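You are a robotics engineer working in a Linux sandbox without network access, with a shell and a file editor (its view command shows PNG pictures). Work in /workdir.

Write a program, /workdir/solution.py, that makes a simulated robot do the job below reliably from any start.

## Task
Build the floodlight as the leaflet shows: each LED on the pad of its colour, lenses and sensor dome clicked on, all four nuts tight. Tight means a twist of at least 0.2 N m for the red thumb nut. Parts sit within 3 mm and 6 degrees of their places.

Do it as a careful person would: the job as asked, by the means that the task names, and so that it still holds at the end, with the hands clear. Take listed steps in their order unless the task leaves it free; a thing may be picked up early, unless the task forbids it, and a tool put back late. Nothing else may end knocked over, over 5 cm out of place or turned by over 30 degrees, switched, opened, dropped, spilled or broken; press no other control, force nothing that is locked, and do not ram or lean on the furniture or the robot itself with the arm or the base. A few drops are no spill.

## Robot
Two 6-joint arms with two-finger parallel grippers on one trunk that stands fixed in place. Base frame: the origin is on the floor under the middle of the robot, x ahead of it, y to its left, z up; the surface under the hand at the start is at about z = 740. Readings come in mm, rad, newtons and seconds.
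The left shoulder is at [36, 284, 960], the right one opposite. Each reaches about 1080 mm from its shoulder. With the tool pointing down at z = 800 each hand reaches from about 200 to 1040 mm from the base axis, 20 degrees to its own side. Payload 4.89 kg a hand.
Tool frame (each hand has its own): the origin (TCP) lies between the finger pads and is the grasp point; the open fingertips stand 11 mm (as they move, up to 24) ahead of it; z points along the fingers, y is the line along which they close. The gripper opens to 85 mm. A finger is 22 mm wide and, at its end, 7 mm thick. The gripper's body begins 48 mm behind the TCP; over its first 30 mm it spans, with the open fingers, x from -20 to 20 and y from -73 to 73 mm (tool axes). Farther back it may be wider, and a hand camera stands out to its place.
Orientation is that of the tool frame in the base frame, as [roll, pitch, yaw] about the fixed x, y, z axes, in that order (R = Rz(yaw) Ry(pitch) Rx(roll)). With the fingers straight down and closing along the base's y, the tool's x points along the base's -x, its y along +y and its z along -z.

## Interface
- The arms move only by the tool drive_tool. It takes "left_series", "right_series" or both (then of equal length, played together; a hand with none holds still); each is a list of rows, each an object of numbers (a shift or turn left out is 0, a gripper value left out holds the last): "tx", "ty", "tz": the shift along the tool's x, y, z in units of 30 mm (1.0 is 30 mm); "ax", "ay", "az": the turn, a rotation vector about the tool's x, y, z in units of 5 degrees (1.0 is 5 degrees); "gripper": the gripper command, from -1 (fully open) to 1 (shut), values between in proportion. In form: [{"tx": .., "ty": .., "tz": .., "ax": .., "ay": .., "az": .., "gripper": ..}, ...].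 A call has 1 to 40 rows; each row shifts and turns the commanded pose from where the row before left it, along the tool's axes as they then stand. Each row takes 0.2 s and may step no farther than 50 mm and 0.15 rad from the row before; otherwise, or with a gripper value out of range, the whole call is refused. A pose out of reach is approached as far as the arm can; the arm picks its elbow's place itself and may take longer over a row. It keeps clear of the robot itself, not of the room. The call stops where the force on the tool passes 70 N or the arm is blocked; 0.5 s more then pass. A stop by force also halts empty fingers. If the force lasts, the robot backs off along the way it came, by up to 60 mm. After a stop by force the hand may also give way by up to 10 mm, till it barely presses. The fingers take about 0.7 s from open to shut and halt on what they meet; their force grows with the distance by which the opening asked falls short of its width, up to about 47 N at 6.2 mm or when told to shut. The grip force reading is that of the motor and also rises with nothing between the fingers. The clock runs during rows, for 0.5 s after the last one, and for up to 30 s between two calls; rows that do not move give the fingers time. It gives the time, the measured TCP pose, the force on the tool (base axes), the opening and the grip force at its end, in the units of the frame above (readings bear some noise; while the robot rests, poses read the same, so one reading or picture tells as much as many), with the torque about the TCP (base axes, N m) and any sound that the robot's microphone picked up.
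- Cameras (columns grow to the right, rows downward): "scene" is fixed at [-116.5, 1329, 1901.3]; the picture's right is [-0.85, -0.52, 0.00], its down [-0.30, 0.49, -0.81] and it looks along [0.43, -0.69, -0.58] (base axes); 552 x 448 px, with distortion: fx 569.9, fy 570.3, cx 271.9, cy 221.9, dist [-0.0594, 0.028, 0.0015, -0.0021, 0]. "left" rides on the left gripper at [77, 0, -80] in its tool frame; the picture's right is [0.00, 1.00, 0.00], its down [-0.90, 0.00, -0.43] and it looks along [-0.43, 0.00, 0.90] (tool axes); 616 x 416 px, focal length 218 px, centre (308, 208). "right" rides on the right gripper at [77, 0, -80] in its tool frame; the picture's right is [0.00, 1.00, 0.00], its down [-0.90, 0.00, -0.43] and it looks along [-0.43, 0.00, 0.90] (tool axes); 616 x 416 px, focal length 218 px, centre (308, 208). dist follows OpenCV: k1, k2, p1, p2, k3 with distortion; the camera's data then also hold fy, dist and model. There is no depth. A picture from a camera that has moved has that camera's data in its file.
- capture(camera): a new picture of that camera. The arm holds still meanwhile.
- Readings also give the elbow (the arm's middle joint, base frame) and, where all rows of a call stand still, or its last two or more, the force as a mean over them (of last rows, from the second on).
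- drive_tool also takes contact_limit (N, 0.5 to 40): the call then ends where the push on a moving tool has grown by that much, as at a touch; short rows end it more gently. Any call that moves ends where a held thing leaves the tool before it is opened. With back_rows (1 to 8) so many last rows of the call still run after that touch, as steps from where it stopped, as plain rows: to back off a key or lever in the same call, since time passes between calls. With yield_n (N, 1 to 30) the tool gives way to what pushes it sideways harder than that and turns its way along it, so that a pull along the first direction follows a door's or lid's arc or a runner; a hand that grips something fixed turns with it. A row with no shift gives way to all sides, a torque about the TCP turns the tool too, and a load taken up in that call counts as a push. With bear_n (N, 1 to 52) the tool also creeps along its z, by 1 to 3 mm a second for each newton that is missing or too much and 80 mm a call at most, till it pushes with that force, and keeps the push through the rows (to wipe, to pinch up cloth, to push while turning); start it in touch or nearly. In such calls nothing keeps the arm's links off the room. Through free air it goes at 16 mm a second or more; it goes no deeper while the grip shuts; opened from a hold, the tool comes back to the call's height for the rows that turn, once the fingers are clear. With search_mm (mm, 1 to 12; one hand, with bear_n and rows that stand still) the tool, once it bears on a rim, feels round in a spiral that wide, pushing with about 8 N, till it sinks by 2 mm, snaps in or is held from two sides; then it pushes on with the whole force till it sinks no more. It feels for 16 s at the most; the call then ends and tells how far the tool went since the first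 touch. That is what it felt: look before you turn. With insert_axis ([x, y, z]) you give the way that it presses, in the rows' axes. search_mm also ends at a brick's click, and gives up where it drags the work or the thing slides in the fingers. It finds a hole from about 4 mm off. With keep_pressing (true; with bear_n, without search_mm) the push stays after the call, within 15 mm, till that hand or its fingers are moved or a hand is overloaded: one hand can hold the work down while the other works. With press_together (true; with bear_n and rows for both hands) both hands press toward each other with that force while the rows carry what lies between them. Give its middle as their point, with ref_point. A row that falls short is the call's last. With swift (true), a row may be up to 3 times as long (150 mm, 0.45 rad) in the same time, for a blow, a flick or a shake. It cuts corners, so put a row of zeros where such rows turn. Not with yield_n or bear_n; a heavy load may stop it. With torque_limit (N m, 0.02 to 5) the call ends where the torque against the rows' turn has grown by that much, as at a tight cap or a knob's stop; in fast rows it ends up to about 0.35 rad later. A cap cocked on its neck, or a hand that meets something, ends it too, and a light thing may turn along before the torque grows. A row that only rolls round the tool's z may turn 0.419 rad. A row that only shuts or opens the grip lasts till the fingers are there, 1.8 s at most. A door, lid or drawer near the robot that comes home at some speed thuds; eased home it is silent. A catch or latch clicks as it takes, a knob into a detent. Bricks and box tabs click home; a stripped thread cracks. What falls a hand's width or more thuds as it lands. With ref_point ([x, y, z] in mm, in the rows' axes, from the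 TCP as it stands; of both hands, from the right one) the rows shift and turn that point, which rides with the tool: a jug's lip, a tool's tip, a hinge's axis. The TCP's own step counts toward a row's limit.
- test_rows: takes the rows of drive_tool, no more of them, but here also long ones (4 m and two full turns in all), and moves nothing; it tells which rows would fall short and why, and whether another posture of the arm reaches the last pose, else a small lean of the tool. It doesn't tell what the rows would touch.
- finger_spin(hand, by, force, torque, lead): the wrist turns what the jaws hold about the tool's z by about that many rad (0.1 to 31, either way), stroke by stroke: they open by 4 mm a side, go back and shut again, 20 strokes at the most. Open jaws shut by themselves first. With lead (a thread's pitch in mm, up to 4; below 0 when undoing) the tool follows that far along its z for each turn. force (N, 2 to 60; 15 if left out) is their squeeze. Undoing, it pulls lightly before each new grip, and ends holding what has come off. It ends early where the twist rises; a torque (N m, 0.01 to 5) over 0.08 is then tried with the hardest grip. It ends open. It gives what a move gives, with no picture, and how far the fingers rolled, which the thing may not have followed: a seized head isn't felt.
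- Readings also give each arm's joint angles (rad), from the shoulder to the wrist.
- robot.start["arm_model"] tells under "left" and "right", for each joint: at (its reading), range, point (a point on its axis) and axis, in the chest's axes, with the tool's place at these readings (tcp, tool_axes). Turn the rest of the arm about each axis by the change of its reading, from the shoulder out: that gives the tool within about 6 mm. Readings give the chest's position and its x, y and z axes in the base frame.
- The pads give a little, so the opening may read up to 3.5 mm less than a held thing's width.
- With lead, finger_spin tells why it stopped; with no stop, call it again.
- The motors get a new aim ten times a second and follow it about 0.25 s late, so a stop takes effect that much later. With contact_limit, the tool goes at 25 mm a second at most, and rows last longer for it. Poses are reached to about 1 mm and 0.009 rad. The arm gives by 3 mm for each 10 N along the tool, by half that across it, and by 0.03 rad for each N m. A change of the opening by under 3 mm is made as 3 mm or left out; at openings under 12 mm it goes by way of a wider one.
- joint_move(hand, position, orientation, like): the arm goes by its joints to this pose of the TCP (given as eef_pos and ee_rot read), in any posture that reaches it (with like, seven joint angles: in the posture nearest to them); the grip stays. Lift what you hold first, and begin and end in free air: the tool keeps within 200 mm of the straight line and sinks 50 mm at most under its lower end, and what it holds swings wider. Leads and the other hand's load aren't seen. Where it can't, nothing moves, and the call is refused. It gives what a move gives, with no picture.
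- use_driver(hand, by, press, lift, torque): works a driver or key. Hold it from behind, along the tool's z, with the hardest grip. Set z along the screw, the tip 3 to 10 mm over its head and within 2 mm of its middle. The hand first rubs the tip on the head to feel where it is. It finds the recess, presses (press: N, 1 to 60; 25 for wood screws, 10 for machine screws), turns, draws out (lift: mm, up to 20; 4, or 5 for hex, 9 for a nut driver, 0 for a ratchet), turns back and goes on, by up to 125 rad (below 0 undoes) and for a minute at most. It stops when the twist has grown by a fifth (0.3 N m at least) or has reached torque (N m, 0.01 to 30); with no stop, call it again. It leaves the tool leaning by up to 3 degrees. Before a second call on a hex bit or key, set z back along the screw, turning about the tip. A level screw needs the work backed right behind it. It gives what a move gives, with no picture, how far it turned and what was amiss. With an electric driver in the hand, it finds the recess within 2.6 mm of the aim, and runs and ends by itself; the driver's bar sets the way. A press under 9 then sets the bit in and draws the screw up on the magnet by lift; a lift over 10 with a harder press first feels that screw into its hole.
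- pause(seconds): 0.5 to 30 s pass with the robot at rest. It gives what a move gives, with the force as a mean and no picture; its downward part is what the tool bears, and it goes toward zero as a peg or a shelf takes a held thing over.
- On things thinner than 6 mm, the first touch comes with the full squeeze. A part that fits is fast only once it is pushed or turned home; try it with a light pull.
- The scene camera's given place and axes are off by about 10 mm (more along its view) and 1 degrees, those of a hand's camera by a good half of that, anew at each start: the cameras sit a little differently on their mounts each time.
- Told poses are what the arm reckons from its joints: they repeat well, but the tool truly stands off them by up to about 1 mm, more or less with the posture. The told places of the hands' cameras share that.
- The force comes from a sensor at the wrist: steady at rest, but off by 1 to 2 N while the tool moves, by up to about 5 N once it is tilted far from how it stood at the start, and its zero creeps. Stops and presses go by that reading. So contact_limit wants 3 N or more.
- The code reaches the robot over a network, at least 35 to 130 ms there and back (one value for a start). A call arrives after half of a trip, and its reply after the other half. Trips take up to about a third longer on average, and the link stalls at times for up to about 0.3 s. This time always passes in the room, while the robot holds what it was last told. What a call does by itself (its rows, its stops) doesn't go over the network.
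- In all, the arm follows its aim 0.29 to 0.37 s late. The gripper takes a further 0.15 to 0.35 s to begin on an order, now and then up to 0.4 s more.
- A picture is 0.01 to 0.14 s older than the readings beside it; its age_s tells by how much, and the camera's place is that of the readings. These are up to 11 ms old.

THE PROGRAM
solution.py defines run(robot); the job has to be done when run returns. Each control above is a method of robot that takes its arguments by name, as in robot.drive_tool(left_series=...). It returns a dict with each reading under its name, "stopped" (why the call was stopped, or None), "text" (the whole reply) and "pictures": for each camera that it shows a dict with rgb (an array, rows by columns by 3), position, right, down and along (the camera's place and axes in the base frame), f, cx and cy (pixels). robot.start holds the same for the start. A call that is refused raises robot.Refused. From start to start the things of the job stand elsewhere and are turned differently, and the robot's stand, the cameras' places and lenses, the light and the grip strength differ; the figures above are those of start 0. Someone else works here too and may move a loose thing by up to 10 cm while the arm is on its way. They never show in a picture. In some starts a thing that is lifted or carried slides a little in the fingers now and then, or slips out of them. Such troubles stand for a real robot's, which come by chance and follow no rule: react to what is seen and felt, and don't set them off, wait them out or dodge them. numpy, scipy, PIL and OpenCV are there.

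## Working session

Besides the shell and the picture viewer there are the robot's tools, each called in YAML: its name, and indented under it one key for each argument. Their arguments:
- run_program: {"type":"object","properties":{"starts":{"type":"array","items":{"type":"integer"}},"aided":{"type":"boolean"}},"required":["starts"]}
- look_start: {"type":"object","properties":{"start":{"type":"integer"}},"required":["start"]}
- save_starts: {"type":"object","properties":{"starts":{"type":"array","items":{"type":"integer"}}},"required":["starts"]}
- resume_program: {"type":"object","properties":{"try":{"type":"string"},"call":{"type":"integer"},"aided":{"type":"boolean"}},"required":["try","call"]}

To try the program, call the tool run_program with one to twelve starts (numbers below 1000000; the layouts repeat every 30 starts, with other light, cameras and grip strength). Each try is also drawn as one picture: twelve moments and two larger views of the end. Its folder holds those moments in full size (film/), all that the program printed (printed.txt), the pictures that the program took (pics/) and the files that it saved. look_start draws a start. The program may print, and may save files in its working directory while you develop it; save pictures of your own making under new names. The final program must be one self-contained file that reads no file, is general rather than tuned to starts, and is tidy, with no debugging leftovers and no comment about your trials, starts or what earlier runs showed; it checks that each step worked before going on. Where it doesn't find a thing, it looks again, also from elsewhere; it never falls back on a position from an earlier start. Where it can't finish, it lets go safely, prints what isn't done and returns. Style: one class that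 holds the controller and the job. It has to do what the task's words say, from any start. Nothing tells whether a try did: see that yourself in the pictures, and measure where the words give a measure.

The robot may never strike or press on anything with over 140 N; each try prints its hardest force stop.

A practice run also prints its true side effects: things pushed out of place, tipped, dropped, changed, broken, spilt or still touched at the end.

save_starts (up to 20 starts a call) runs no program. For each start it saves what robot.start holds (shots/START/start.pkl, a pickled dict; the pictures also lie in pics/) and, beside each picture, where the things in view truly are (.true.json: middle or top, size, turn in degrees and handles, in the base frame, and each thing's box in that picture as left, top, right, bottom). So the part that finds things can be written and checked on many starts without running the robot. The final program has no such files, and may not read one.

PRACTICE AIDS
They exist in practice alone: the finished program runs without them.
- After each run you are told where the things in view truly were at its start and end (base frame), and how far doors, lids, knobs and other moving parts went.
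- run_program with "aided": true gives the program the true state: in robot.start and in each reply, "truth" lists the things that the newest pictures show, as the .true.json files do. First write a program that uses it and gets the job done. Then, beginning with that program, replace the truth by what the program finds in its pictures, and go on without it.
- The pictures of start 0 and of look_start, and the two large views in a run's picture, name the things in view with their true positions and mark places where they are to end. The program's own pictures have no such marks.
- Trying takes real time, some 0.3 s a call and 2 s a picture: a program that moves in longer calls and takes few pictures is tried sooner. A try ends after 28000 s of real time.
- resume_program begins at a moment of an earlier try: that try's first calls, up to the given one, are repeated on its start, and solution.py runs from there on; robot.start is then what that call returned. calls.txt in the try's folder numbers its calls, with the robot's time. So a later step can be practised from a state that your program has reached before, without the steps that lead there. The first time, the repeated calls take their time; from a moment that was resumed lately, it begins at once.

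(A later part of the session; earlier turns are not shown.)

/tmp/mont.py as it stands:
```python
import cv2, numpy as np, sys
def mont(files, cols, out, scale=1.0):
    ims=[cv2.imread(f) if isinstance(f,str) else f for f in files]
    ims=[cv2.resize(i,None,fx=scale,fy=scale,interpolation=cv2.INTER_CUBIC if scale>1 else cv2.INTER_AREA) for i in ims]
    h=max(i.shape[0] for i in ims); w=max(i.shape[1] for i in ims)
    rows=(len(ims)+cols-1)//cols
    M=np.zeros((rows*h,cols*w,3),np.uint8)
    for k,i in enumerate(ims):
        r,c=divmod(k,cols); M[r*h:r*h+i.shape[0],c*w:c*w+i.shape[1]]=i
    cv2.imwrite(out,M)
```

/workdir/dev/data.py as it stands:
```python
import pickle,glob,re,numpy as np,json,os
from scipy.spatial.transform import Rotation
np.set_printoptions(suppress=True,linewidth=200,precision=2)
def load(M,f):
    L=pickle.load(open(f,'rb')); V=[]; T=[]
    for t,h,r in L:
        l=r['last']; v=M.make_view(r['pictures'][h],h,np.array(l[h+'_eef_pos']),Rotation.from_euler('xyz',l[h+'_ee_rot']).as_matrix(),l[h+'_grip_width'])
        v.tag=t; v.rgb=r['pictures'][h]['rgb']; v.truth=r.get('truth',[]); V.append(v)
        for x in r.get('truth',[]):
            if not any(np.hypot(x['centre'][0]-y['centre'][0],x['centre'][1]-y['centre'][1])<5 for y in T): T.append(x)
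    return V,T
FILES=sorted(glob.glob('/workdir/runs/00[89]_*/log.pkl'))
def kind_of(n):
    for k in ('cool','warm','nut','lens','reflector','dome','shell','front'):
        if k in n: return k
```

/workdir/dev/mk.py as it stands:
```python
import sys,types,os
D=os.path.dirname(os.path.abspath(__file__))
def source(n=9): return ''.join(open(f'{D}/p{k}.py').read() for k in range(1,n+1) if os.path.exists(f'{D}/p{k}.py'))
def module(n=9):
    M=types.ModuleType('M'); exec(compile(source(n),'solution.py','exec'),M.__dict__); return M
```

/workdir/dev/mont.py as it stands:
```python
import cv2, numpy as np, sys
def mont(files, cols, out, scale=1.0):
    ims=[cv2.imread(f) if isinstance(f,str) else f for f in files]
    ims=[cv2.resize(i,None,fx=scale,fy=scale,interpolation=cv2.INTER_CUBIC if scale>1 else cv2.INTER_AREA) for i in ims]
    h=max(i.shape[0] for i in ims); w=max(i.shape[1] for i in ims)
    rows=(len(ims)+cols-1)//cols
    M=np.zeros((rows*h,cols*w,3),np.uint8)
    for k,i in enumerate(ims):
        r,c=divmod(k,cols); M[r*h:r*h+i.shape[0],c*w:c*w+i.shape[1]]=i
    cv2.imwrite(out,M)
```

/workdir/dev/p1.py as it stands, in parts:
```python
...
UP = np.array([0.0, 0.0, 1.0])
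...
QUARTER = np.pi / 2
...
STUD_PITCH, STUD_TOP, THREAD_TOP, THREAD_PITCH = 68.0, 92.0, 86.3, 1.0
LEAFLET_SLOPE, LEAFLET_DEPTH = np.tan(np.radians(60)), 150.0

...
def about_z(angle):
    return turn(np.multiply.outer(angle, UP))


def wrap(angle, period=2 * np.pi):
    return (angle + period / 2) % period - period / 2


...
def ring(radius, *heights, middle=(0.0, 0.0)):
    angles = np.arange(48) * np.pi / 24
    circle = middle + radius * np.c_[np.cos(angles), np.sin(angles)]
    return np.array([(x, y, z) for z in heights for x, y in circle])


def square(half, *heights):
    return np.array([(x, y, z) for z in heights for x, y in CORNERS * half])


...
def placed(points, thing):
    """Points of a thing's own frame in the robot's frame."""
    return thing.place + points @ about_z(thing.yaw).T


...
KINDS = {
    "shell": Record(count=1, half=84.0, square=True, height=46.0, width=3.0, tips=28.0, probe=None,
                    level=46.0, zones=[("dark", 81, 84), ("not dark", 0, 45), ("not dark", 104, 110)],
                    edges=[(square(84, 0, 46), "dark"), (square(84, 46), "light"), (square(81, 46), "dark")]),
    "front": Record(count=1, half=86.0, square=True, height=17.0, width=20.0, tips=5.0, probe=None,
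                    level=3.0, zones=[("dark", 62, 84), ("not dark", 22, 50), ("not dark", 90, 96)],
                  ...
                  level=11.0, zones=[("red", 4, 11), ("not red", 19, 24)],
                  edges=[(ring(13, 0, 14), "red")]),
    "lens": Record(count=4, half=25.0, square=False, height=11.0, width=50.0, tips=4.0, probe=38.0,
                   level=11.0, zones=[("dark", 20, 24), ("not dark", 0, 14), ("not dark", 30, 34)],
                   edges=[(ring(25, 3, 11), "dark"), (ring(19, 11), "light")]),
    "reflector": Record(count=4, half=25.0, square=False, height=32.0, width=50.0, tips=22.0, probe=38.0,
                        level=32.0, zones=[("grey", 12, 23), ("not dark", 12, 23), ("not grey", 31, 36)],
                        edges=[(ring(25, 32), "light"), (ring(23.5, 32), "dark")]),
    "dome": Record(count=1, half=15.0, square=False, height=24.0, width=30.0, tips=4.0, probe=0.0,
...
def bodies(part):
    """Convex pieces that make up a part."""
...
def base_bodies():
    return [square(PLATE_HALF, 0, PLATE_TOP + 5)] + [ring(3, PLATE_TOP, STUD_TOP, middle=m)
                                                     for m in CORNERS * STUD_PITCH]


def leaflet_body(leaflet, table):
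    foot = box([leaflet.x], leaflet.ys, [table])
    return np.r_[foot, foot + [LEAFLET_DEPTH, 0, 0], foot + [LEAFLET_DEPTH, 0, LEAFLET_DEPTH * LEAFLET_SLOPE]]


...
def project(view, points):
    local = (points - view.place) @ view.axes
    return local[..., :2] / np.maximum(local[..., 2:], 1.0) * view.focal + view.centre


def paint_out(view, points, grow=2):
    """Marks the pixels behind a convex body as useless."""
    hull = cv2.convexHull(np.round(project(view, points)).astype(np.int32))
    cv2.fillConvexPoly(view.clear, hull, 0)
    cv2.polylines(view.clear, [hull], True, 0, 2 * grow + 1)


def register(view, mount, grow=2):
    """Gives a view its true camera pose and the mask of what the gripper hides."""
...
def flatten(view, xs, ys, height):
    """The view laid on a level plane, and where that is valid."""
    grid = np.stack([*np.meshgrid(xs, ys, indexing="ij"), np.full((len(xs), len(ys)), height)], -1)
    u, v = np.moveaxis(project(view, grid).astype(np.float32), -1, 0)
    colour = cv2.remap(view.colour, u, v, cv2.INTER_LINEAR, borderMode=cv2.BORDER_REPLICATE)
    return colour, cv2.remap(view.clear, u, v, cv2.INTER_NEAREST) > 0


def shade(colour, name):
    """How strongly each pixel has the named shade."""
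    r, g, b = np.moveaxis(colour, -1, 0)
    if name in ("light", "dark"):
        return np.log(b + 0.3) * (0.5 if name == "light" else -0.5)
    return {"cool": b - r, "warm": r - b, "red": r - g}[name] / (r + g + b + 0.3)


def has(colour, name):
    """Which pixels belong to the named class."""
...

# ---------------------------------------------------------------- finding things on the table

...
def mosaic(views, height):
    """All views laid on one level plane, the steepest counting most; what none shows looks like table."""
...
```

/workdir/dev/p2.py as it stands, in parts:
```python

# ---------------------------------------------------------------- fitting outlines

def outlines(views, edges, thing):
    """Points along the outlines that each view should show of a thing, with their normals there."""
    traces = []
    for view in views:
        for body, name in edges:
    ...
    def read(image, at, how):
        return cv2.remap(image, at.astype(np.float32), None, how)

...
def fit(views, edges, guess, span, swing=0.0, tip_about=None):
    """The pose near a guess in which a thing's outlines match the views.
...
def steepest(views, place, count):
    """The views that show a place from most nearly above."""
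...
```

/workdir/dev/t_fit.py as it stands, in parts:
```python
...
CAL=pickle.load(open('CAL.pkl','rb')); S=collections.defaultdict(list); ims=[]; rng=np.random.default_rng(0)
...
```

View /workdir/dev/m.png

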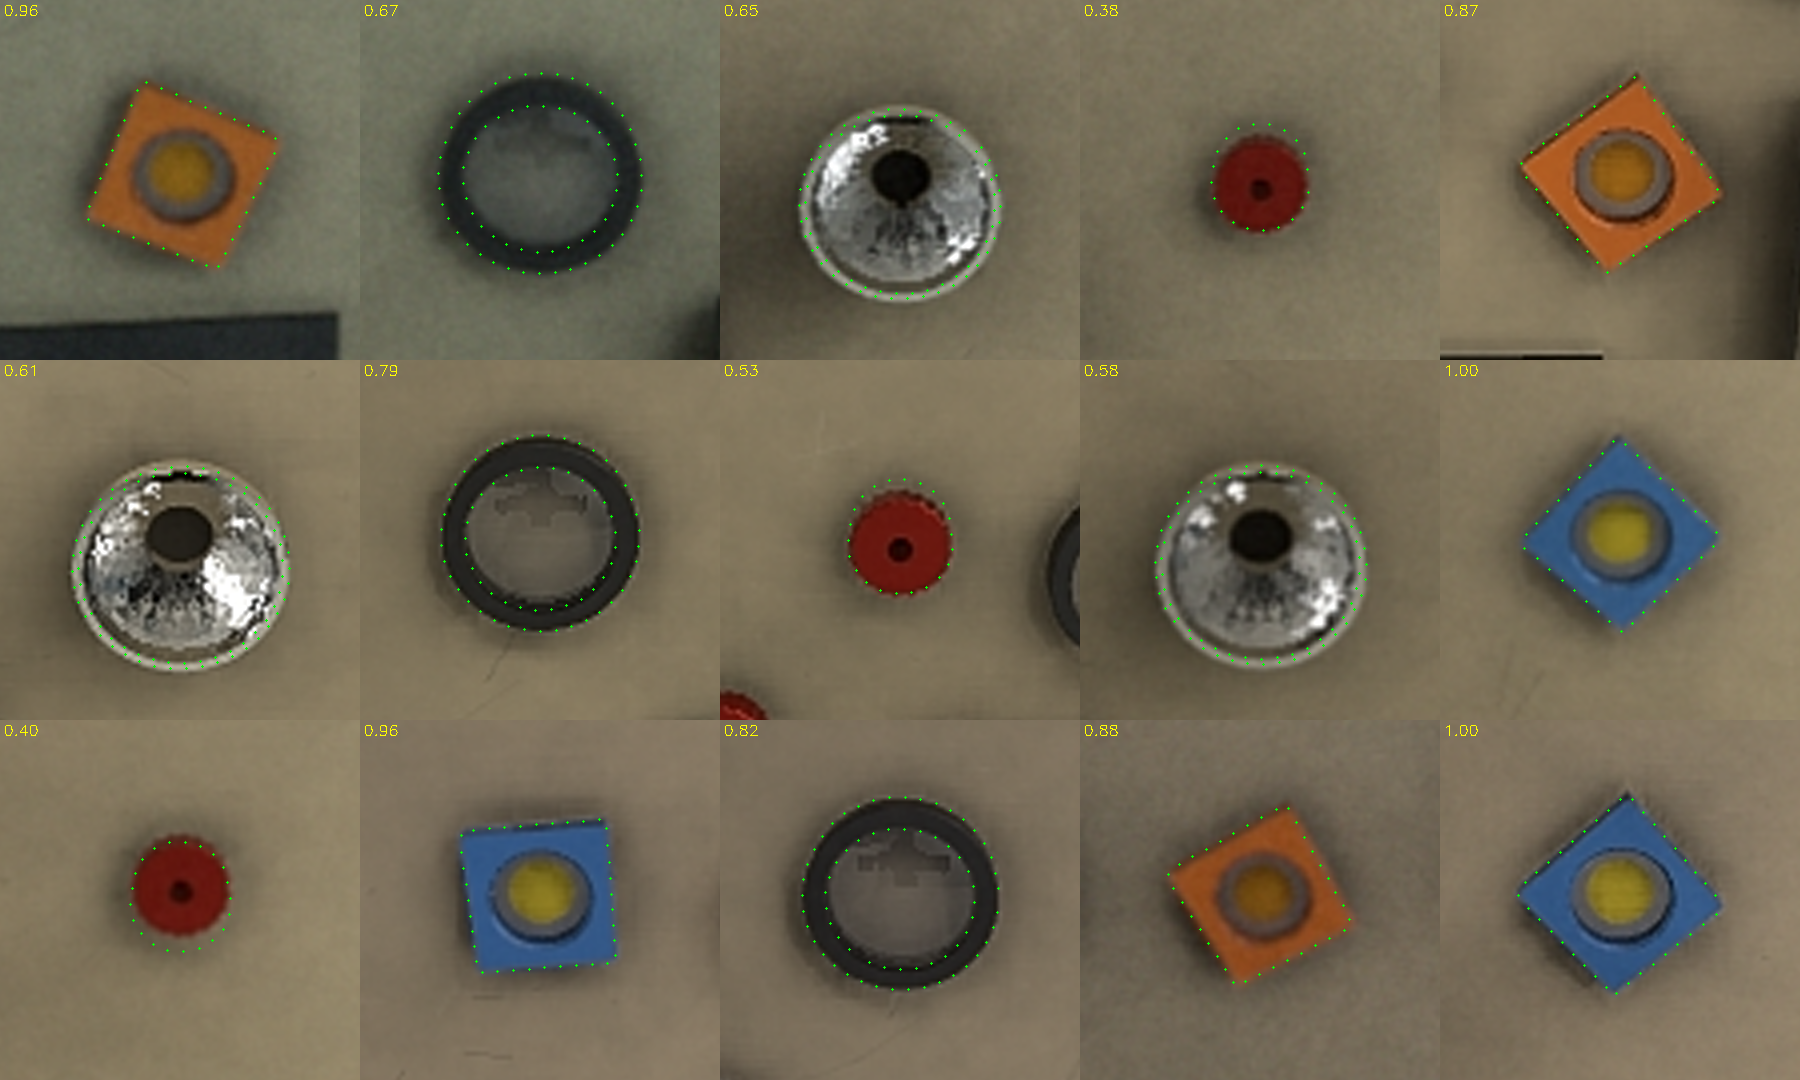

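```bash
cd /workdir/dev; cat > t_look.py <<'E'
from data import *
import mk, cv2
from mont import mont
M=mk.module(); ims=[]
def crop(v,c,half=40,sc=5):
    A=np.array([[sc,0,(half-c[0])*sc],[0,sc,(half-c[1])*sc]],float)
    im=cv2.warpAffine(v.rgb[:,:,::-1],A,(2*half*sc,2*half*sc),flags=cv2.INTER_CUBIC); cv2.putText(im,v.tag,(3,15),0,0.5,(0,255,255),1); return im
for f,tags in (('006',['nut']),('014',['held nut','near nut','over nut','after nut']),('015',['held dome','over dome'])):
    V,T=load(M,f'../runs/{f}_start0/log.pkl'); n=0
    for v in V:
        if v.tag in tags:
            M.register(v,np.zeros(6))
            if f=='006':
                t=min([t for t in T if 'nut' in t['name']],key=lambda t:np.hypot(*(np.array(t['centre'][:2])-v.tcp[:2]))); c=M.project(v,np.array(t['centre']))
            elif v.tag.startswith('after'): c=M.project(v,np.r_[v.tcp[:2],827])
            else: c=M.project(v,v.tcp+v.tool[:,2]*35)
            ims.append(crop(v,c)); n+=1
            if n>=4: break
mont(ims,5,'m.png')
E
python3 t_look.py
```

```text
(no output)
```

View /workdir/dev/m.png

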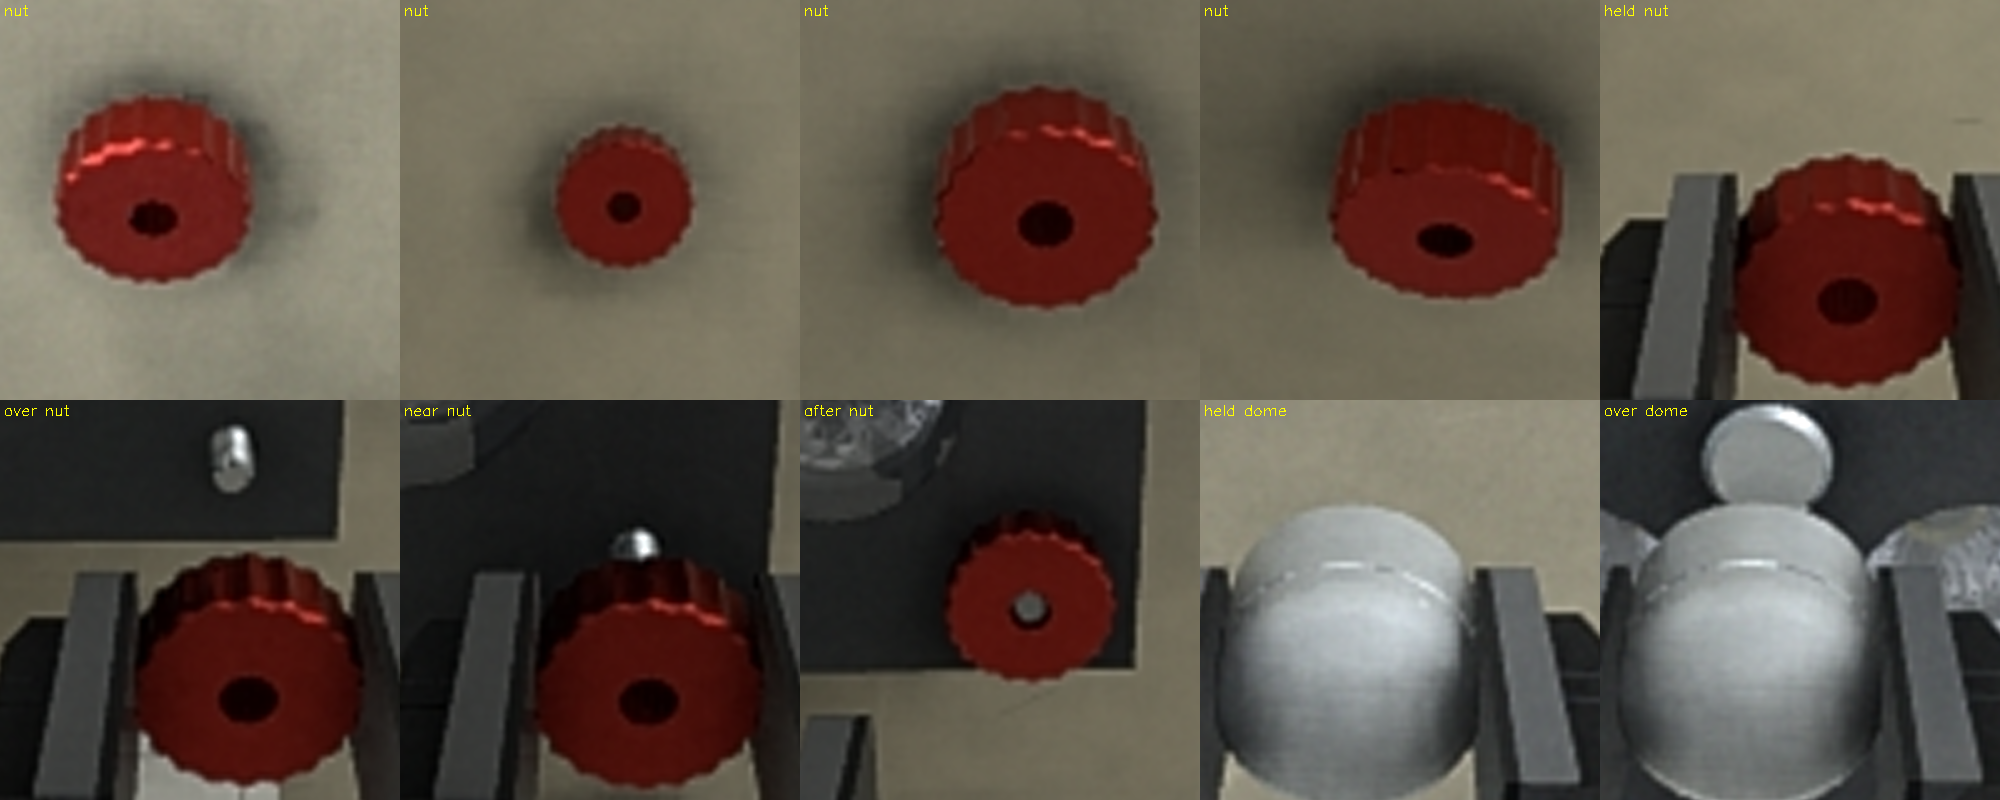

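```bash
cd /workdir/dev; cat > t_prof.py <<'E'
from data import *
import mk, cv2, collections
from mont import mont
M=mk.module(); CAL=pickle.load(open('CAL.pkl','rb')); S=collections.defaultdict(list)
o=np.arange(-32,32.01,0.16)
for f in FILES:
    V,T=load(M,f)
    for v in V:
        if not v.tag.startswith('hover'): continue
        M.register(v,CAL[f,v.hand].mount)
        t=min(T,key=lambda t:np.hypot(*(np.array(t['centre'][:2])-v.tcp[:2]))); k=kind_of(t['name'])
        if k in('reflector','lens','nut'):
            c,ok=M.flatten(v,t['centre'][0]+o,t['centre'][1]+o,740+M.KINDS[k].height); S[k].append(c)
ims=[]
for k,a in S.items():
    a=np.mean(a,0); im=np.clip(a*140,0,255).astype(np.uint8)[:,:,::-1].copy(); ims.append(im)
    f=M.shade(a,'red' if k=='nut' else 'light')
    for nm,p in (('x',f[:,185:216].mean(1)),('y',f[185:216].mean(0))):
        g=np.gradient(cv2.GaussianBlur(p[:,None],(0,0),2)[:,0])
        pk=[i for i in range(1,len(g)-1) if abs(g[i])>abs(g[i-1]) and abs(g[i])>=abs(g[i+1]) and abs(g[i])>0.004]
        print(k,nm,['%.1f(%+.0f)'%(o[i],g[i]*1000) for i in pk])
mont(ims,3,'m.png',1.3)
E
python3 t_prof.py
```

```text
lens x ['-26.7(-23)', '-25.0(+5)', '-19.7(+8)', '-4.6(+4)', '14.7(-11)', '16.3(-8)', '17.6(-7)', '19.8(+7)', '24.3(+20)']
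lens y ['-29.0(-5)', '-25.1(-17)', '-19.7(+11)', '-18.4(+13)', '18.2(-15)', '24.5(+26)']
reflector x ['-27.2(+12)', '-24.3(-40)', '-22.6(+23)', '-15.8(-26)', '-3.7(+24)', '-1.3(-6)', '3.7(+4)', '7.0(+10)', '8.2(+10)', '19.0(-22)', '22.1(+25)', '24.8(-21)']
reflector y ['-24.8(+27)', '-22.1(-24)', '-20.3(+15)', '-8.8(-6)', '-7.7(-5)', '-5.9(-6)', '-4.5(-9)', '-1.6(-4)', '1.1(+8)', '3.0(+15)', '5.0(+15)', '20.3(-11)', '22.9(+14)', '25.3(-16)']
nut x ['-14.6(+15)', '-12.6(+11)', '-4.5(-4)', '-2.9(+7)', '-1.3(-6)', '0.8(+5)', '2.7(-6)', '11.5(-23)']
nut y ['-11.8(+21)', '-2.2(+6)', '12.0(-20)']
```

View /workdir/dev/m.png

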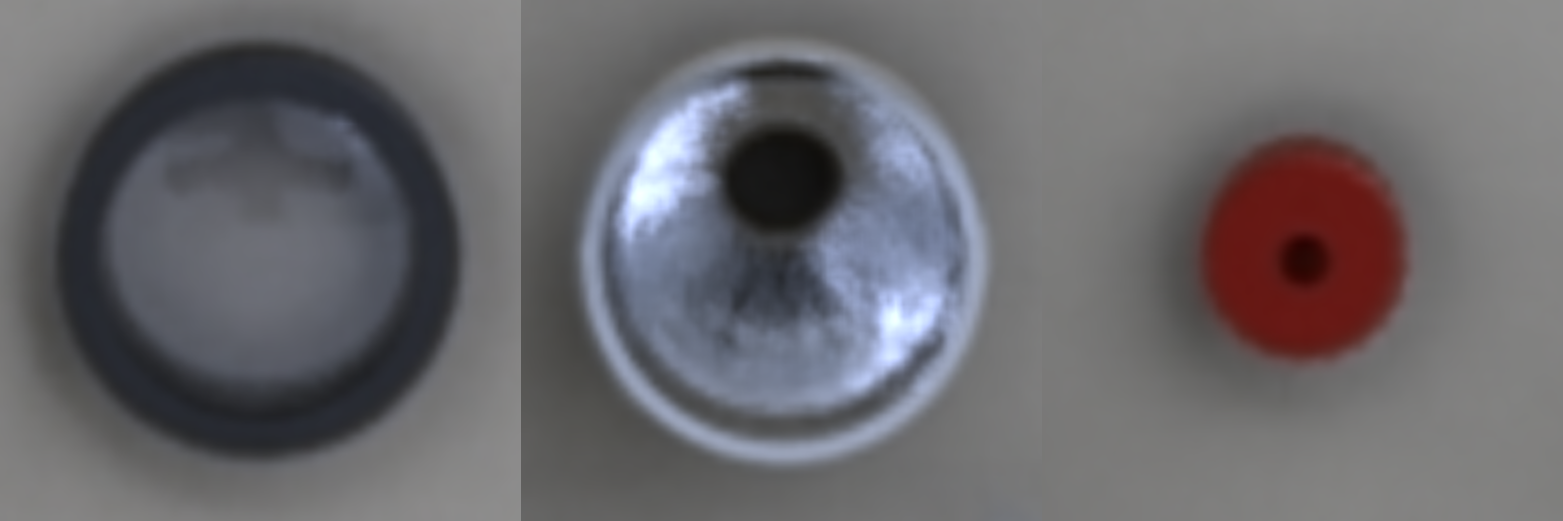

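```bash
cd /workdir/dev; python3 - <<'E'
s=open('p1.py').read()
s=s.replace('edges=[(ring(13, 0, 14), "red")]','edges=[(ring(12.1, 5, 14), "red"), (ring(3.2, 14), "not red")]')
s=s.replace('edges=[(ring(25, 3, 11), "dark"), (ring(19, 11), "light")]','edges=[(ring(24.8, 3, 11), "dark")]')
s=s.replace('edges=[(ring(25, 32), "light"), (ring(23.5, 32), "dark")]','edges=[(ring(25, 25, 32), "light"), (ring(22.5, 32), "dark")]')
s=s.replace('''    """How strongly each pixel has the named shade."""
''','''    """How strongly each pixel has the named shade."""
    if name.startswith("not "):
        return -shade(colour, name[4:])
''')
open('p1.py','w').write(s)
E
python3 t_fit.py; cat > t_room.py <<'E'
from data import *
import mk, cv2, time, itertools
from mont import mont
M=mk.module(); CAL=pickle.load(open('CAL.pkl','rb')); ims=[]
for f in FILES[2:10:2]+FILES[3:10:2]:
    V,T=load(M,f); V=[M.register(v,CAL[f,v.hand].mount) for v in V if v.tag in('survey','cal')]
    col,seen=M.mosaic(V,743); col=cv2.blur(col,(3,3)); b=CAL[f,'left'].place
    i=int((b[0]+60-200)/2); j=int((b[1]+760)/2)
    im=(np.clip(col*130,0,255)).astype(np.uint8); m=np.stack([M.has(col,'white'),M.has(col,'table'),M.has(col,'dark')],-1).astype(np.uint8)*255
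    ims.append(np.hstack([a[i:i+120,j-200:j+200][::-1,::-1,::-1] for a in (im,m)]))
mont(ims,2,'m.png',1.2)
E
python3 t_room.py
```

```text
warm 14 mean [ 0.64 -0.46  0.08  0.87  0.02] sd [0.55 0.68 0.31 0.07 0.  ] min [-0.15 -1.87 -0.73  0.76  0.02]
front 7 mean [-0.3  -0.21 -0.03  0.98  0.27] sd [0.47 0.32 0.24 0.01 0.02] min [-1.27 -0.68 -0.47  0.98  0.26]
lens 11 mean [-0.29 -0.23  0.    1.    0.01] sd [0.46 0.46 0.   0.   0.  ] min [-0.99 -0.9   0.    1.    0.01]
reflector 12 mean [-0.18  0.09  0.    0.83  0.01] sd [0.44 0.57 0.   0.03 0.  ] min [-0.93 -0.87  0.    0.77  0.01]
nut 13 mean [0.22 0.07 0.   0.64 0.01] sd [0.55 0.71 0.   0.07 0.  ] min [-0.37 -1.16  0.    0.49  0.01]
cool 5 mean [0.6  0.32 0.16 0.99 0.02] sd [0.41 0.39 0.4  0.02 0.  ] min [ 0.13 -0.16 -0.2   0.96  0.02]
```

View /workdir/dev/m.png

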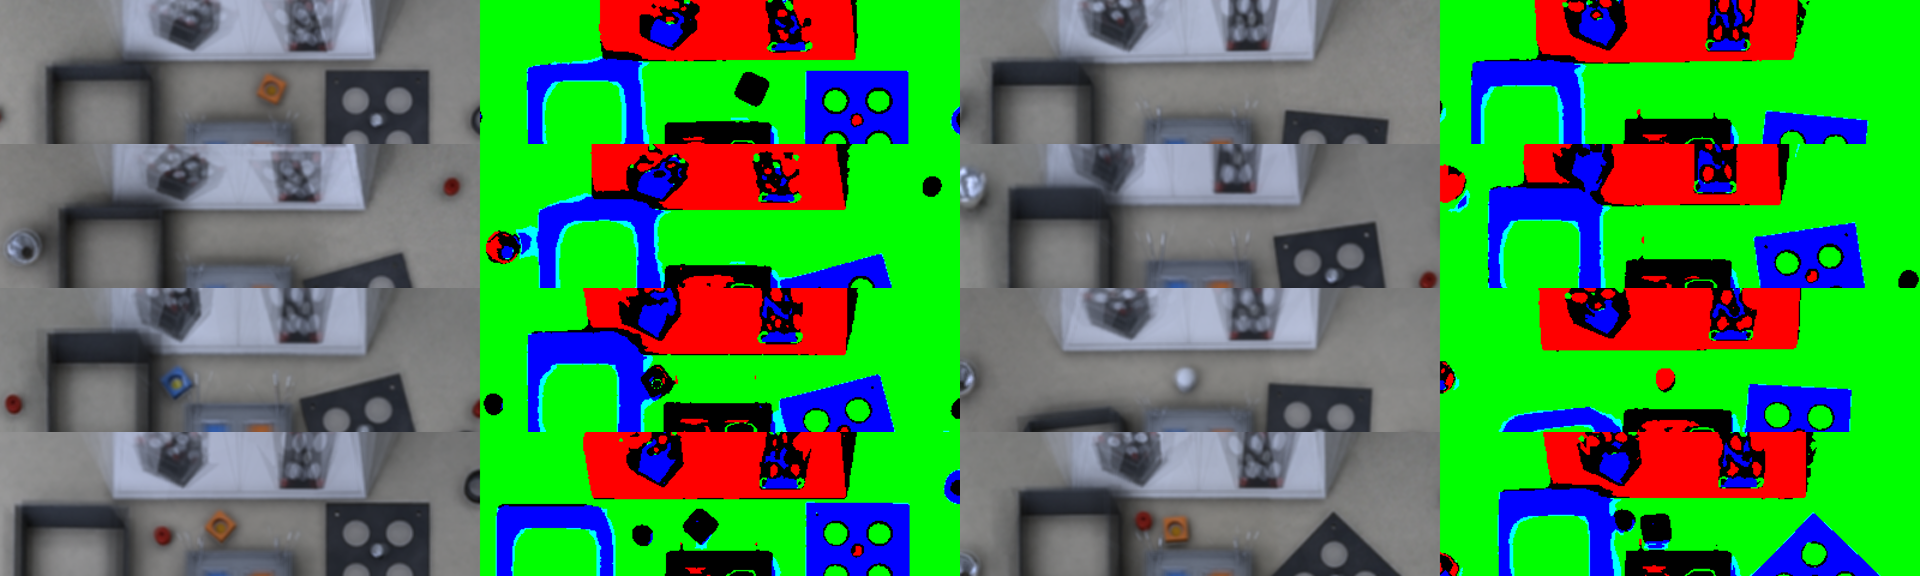

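```bash
cd /workdir/dev; python3 - <<'E'
s=open('p1.py').read()
a=s.index('# ---------------------------------------------------------------- finding things on the table')
open('p1.py','w').write(s[:a].rstrip()+'\n')
E
cat > p3.py <<'E'


# ---------------------------------------------------------------- finding things on the table

MAP_STEP = 2.0
MAP_XS, MAP_YS = np.arange(200, 1250, MAP_STEP), np.arange(-760, 760, MAP_STEP)


def mosaic(views, height):
    """All views laid on one level plane, the steepest counting most; what none shows looks like table."""
    total, weights = np.full((len(MAP_XS), len(MAP_YS), 3), 1e-5, np.float32), 1e-5
    for view in views:
        colour, valid = flatten(view, MAP_XS, MAP_YS, height)
        aside = np.add.outer((MAP_XS - view.place[0]) ** 2, (MAP_YS - view.place[1]) ** 2)
        weight = (valid / (1 + aside / (view.place[2] - height) ** 2) ** 6).astype(np.float32)[..., None]
        total, weights = total + colour * weight, weights + weight
    return total / weights, weights[..., 0] > 2e-4


def on_table(room, margin):
    return np.outer((MAP_XS > room.xs[0] + margin) & (MAP_XS < room.xs[1] - margin),
                    (MAP_YS > room.ys[0] + margin) & (MAP_YS < room.ys[1] - margin))


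def find_room(views, table):
    """The table's bounds and the foot of the leaflet that stands on it."""
    colour, seen = mosaic(views, table + 3)
    colour = cv2.blur(colour, (3, 3))
    bare = cv2.morphologyEx((has(colour, "table") & seen).astype(np.uint8), cv2.MORPH_OPEN, np.ones((9, 9)))
    xs, ys = MAP_XS[bare.sum(1) * MAP_STEP > 250], MAP_YS[bare.sum(0) * MAP_STEP > 250]
    if len(xs) < 100 or len(ys) < 100:
        return None
    room = Record(table=table, xs=(xs[0], xs[-1]), ys=(ys[0], ys[-1]))
    paper = (has(colour, "white") & on_table(room, 20)).astype(np.uint8)
    _, labels, stats, _ = cv2.connectedComponentsWithStats(cv2.morphologyEx(paper, cv2.MORPH_OPEN, np.ones((3, 3))))
    wide = [k for k in range(1, len(stats)) if stats[k, cv2.CC_STAT_WIDTH] * MAP_STEP > 300]
    if not wide:
        return None
    rows, columns = np.nonzero(labels == max(wide, key=lambda k: stats[k, cv2.CC_STAT_AREA]))
    columns = columns[rows < rows.min() + 30]
    room.leaflet = Record(x=MAP_XS[rows.min()], ys=(MAP_YS[columns.min()], MAP_YS[columns.max()]))
    return room


def candidates(name, colour, room):
    """Places on a mosaic that look like a kind of part, the best first."""
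    kind = KINDS[name]
    large = kind.half > 50
    cells = np.ceil(kind.zones[-1][2] * (1.42 if large else 1) / MAP_STEP)
    offsets = np.arange(-cells, cells + 1) * MAP_STEP
    grid = np.stack(np.meshgrid(offsets, offsets, indexing="ij"), -1)
    yaws = np.radians(np.arange(0, 90, 4.5)) if large else [0.0]
    classes = [has(colour, zone[0]).astype(np.float32) for zone in kind.zones]
    scores = []
    for yaw in yaws:
        distance = np.linalg.norm(grid @ about_z(yaw)[:2, :2], np.inf if large else 2, axis=-1)
        masks = [((distance >= inner) & (distance <= outer)).astype(np.float32) for _, inner, outer in kind.zones]
        scores.append(np.prod([cv2.filter2D(c, -1, m / m.sum()) for c, m in zip(classes, masks)], axis=0))
    score = np.max(scores, axis=0) * on_table(room, 12)
    for _ in range(kind.count + 4):
        i, j = np.unravel_index(score.argmax(), score.shape)
        if score[i, j] < (0.35 if large else 0.5):
            return
        yield Record(place=np.array([MAP_XS[i], MAP_YS[j], room.table]), yaw=yaws[np.argmax([s[i, j] for s in scores])])
        cv2.circle(score, (int(j), int(i)), int(1.7 * kind.half / MAP_STEP), 0, -1)


def find_parts(views, room, base, wanted):
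    """The loose parts on the table, at most as many of each kind as wanted."""
    def hide(pieces):
        for view in views:
            for piece in pieces:
                paint_out(view, piece)

    hide([placed(body, base) for body in base_bodies()] + [leaflet_body(room.leaflet, room.table)])
    parts = []
    for name, kind in KINDS.items():
        if not wanted[name]:
            continue
        found = []
        for guess in candidates(name, mosaic(views, room.table + kind.level)[0], room):
            best = steepest(views, guess.place + UP * kind.level, 3)
            swing = 0.0 if not kind.square else 0.15 if kind.half > 50 else QUARTER / 2
            part = fit(best, kind.edges, guess, 32 if name == "shell" else 10, swing)
            if part.score > SOUND_MATCH and len(found) < wanted[name]:
                part.kind = name
                found.append(part)
                hide([placed(body, part) for body in bodies(part)])
            if len(found) == wanted[name]:
                break
        parts += found
    return parts
E
python3 - <<'E'
s=open('p3.py').read()
s=s.replace("if part.score > SOUND_MATCH and len(found) < wanted[name]:","if part.score > SOUND_MATCH:")
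open('p3.py','w').write(s)
s=open('p2.py').read()
s=s.replace("fitting outlines\n\n","fitting outlines\n\nSOUND_MATCH = 0.4\n\n\n")
open('p2.py','w').write(s)
s=open('p1.py').read()
s=s.replace('''edges=[(square(84, 0, 46), "dark"), (square(84, 46), "light"), (square(81, 46), "dark")]''','''edges=[(square(84, 0, 46), "dark")]''')
open('p1.py','w').write(s)
E
cat > t_find.py <<'E'
from data import *
import mk, cv2, time, collections
M=mk.module(); CAL=pickle.load(open('CAL.pkl','rb')); S=collections.defaultdict(list)
for f in FILES:
    V,T=load(M,f); V=[M.register(v,CAL[f,v.hand].mount) for v in V if v.tag in('survey','cal')]; t0=time.time()
    base=CAL[f,'left']; room=M.find_room(V,740)
    P=M.find_parts(V,room,base,{k:K.count+1 for k,K in M.KINDS.items()})
    print(f[-10:-8],base.place[:2],np.array([*room.xs,*room.ys,room.leaflet.x,*room.leaflet.ys]),{k:sum(p.kind==k for p in P) for k,K in M.KINDS.items() if sum(p.kind==k for p in P)!=K.count},'%.1fs'%(time.time()-t0))
    for p in P:
        t=min(T,key=lambda t:np.hypot(*(np.array(t['centre'][:2])-p.place[:2]))); d=p.place[:2]-t['centre'][:2]
        ok=kind_of(t['name'])==p.kind and np.hypot(*d)<30
        S[p.kind].append([np.hypot(*d) if ok else np.nan,abs(M.wrap(np.degrees(p.yaw)-t['yaw'],90)) if ok and M.KINDS[p.kind].square else np.nan,p.score])
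for k,a in S.items(): a=np.array(a); print(k,len(a),'max err',np.nanmax(a[:,0]),np.nanmax(np.r_[0,a[:,1]]),'scores',np.sort(a[:,2])[:6])
E
python3 t_find.py 2>&1 | grep -v Warn
```

```text
  for k,a in S.items(): a=np.array(a); print(k,len(a),'max err',np.nanmax(a[:,0]),np.nanmax(np.r_[0,a[:,1]]),'scores',np.sort(a[:,2])[:6])
17 [799.91 -35.02] [ 372. 1180. -636.  568.  988. -246.  180.] {'nut': 3} 12.1s
t3 [850.09  14.72] [ 420. 1230. -586.  618.  988.   66.  206.] {'reflector': 3} 10.8s
32 [700.32  14.05] [ 284. 1084. -586.  616.  898. -212.  214.] {'nut': 3} 11.8s
35 [850.77 -34.65] [ 422. 1228. -636.  568. 1038. -248.   94.] {'nut': 2, 'reflector': 3} 11.5s
36 [800.38 -84.73] [ 374. 1182. -686.  518.  994. -280.  152.] {} 10.9s
38 [750.14 -85.25] [ 324. 1134. -686.  516.  946. -284.  146.] {} 11.8s
45 [649.95  14.87] [ 268. 1034. -586.  616.  838. -194.  226.] {} 11.6s
52 [800.32  16.02] [ 372. 1180. -586.  618.  988. -194.  236.] {} 10.6s
53 [850.2  -35.24] [ 420. 1230. -636.  568. 1048. -204.  222.] {'reflector': 3, 'dome': 2} 10.2s
55 [801.01 -34.8 ] [ 374. 1182. -636.  566.  988. -246.  182.] {} 11.0s
shell 10 max err 5.53627637881355 0.5403956609011402 scores [0.44 0.54 0.62 0.66 0.69 0.69]
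front 10 max err 0.9179880010687524 0.41975142903788765 scores [0.68 0.91 0.91 0.91 0.91 0.93]
cool 20 max err 2.4737309026281884 1.1632185139009437 scores [0.51 0.52 0.59 0.65 0.69 0.69]
warm 20 max err 2.007604926287672 2.347980162483225 scores [0.64 0.64 0.67 0.67 0.69 0.75]
nut 36 max err 2.3308359614751444 0.0 scores [0.42 0.43 0.47 0.47 0.51 0.52]
lens 40 max err 1.6600431019197042 0.0 scores [0.76 0.79 0.83 0.88 0.89 0.9 ]
reflector 37 max err 1.4273017103496768 0.0 scores [0.49 0.55 0.56 0.56 0.62 0.62]
dome 11 max err nan 0.0 scores [0.41 0.5  0.57 0.59 0.6  0.6 ]
```

```bash
cd /workdir/dev; python3 - <<'E'
s=open('p1.py').read()
s=s.replace('(ring(3.2, 14), "not red")','(ring(3.2, 14), "dark")')
s=s.replace('''    if name.startswith("not "):
        return -shade(colour, name[4:])
''','')
s=s.replace("LEAFLET_SLOPE, LEAFLET_DEPTH = np.tan(np.radians(60)), 150.0","LEAFLET_WIDTH, LEAFLET_DEPTH, LEAFLET_SLOPE = 420.0, 150.0, np.tan(np.radians(60))")
open('p1.py','w').write(s)
s=open('p3.py').read()
s=s.replace("cv2.MORPH_OPEN, np.ones((3, 3))))","cv2.MORPH_OPEN, np.ones((3, 13))))")
s=s.replace('''    columns = columns[rows < rows.min() + 30]
    room.leaflet = Record(x=MAP_XS[rows.min()], ys=(MAP_YS[columns.min()], MAP_YS[columns.max()]))
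''','''    foot = np.nonzero(np.bincount(rows) * MAP_STEP > 120)[0][0]
    ys = MAP_YS[columns[(rows >= foot) & (rows < foot + 45)]]
    room.leaflet = Record(x=MAP_XS[foot], ys=(min(ys.min(), ys.max() - LEAFLET_WIDTH),
                                              max(ys.max(), ys.min() + LEAFLET_WIDTH)))
''')
s=s.replace("np.ones((3, 13))","np.ones((3, 3))")
s=s.replace('''        yield Record(place=np.array([MAP_XS[i], MAP_YS[j], room.table]), yaw=yaws[np.argmax([s[i, j] for s in scores])])
''','''        yield Record(place=np.array([MAP_XS[i], MAP_YS[j], room.table]), score=score[i, j],
                     yaw=yaws[np.argmax([s[i, j] for s in scores])])
''')
s=s.replace("if part.score > SOUND_MATCH:","part.z = guess.score\n            if part.score + guess.score > 1.1:")
open('p3.py','w').write(s)
s=open('t_find.py').read()
s=s.replace("np.nan,p.score])","np.nan,p.score,p.z])").replace("np.sort(a[:,2])[:6])","np.sort(a[:,2])[:4],np.sort(a[:,3])[:4],np.sort(a[:,2]+a[:,3])[:4])")
open('t_find.py','w').write(s)
E
python3 t_find.py 2>&1 | grep -v Warn
```

```text
  for k,a in S.items(): a=np.array(a); print(k,len(a),'max err',np.nanmax(a[:,0]),np.nanmax(np.r_[0,a[:,1]]),'scores',np.sort(a[:,2])[:4],np.sort(a[:,3])[:4],np.sort(a[:,2]+a[:,3])[:4])
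17 [799.91 -35.02] [ 372. 1180. -636.  568.  990. -246.  190.] {} 11.3s
t3 [850.09  14.72] [ 420. 1230. -586.  618. 1048. -214.  232.] {} 9.8s
32 [700.32  14.05] [ 284. 1084. -586.  616.  900. -212.  214.] {} 11.1s
35 [850.77 -34.65] [ 422. 1228. -636.  568. 1040. -326.  172.] {} 9.1s
36 [800.38 -84.73] [ 374. 1182. -686.  518.  996. -282.  154.] {} 9.2s
38 [750.14 -85.25] [ 324. 1134. -686.  516.  946. -286.  148.] {} 11.7s
45 [649.95  14.87] [ 268. 1034. -586.  616.  838. -194.  226.] {} 11.5s
52 [800.32  16.02] [ 372. 1180. -586.  618.  988. -194.  242.] {} 10.2s
53 [850.2  -35.24] [ 420. 1230. -636.  568. 1048. -204.  224.] {} 9.5s
55 [801.01 -34.8 ] [ 374. 1182. -636.  566.  990. -246.  188.] {} 9.8s
shell 10 max err 5.53627637881355 0.5451082047879936 scores [0.44 0.54 0.62 0.65] [0.73 0.79 0.83 0.84] [1.23 1.38 1.41 1.51]
front 10 max err 0.9179880010687524 0.41975142903788765 scores [0.68 0.91 0.91 0.91] [0.52 0.54 0.54 0.55] [1.23 1.45 1.46 1.46]
cool 20 max err 2.3584393830001416 1.1632185139009437 scores [0.51 0.52 0.59 0.65] [0.97 0.98 0.98 0.99] [1.5  1.52 1.57 1.63]
warm 20 max err 2.007604926287672 2.347980162483225 scores [0.64 0.64 0.67 0.67] [0.98 0.98 0.98 1.  ] [1.64 1.64 1.65 1.67]
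nut 40 max err 1.4613672916442273 0.0 scores [0.63 0.64 0.64 0.68] [0.99 0.99 0.99 0.99] [1.62 1.63 1.64 1.68]
lens 40 max err 1.6600431019197042 0.0 scores [0.76 0.79 0.83 0.88] [0.78 0.93 0.93 0.95] [1.56 1.69 1.83 1.85]
reflector 40 max err 6.323164925289977 0.0 scores [0.27 0.33 0.49 0.55] [0.81 0.87 0.88 0.88] [1.27 1.33 1.49 1.52]
dome 10 max err nan 0.0 scores [0.5  0.57 0.59 0.6 ] [0.97 1.   1.   1.  ] [1.5  1.57 1.59 1.6 ]
```

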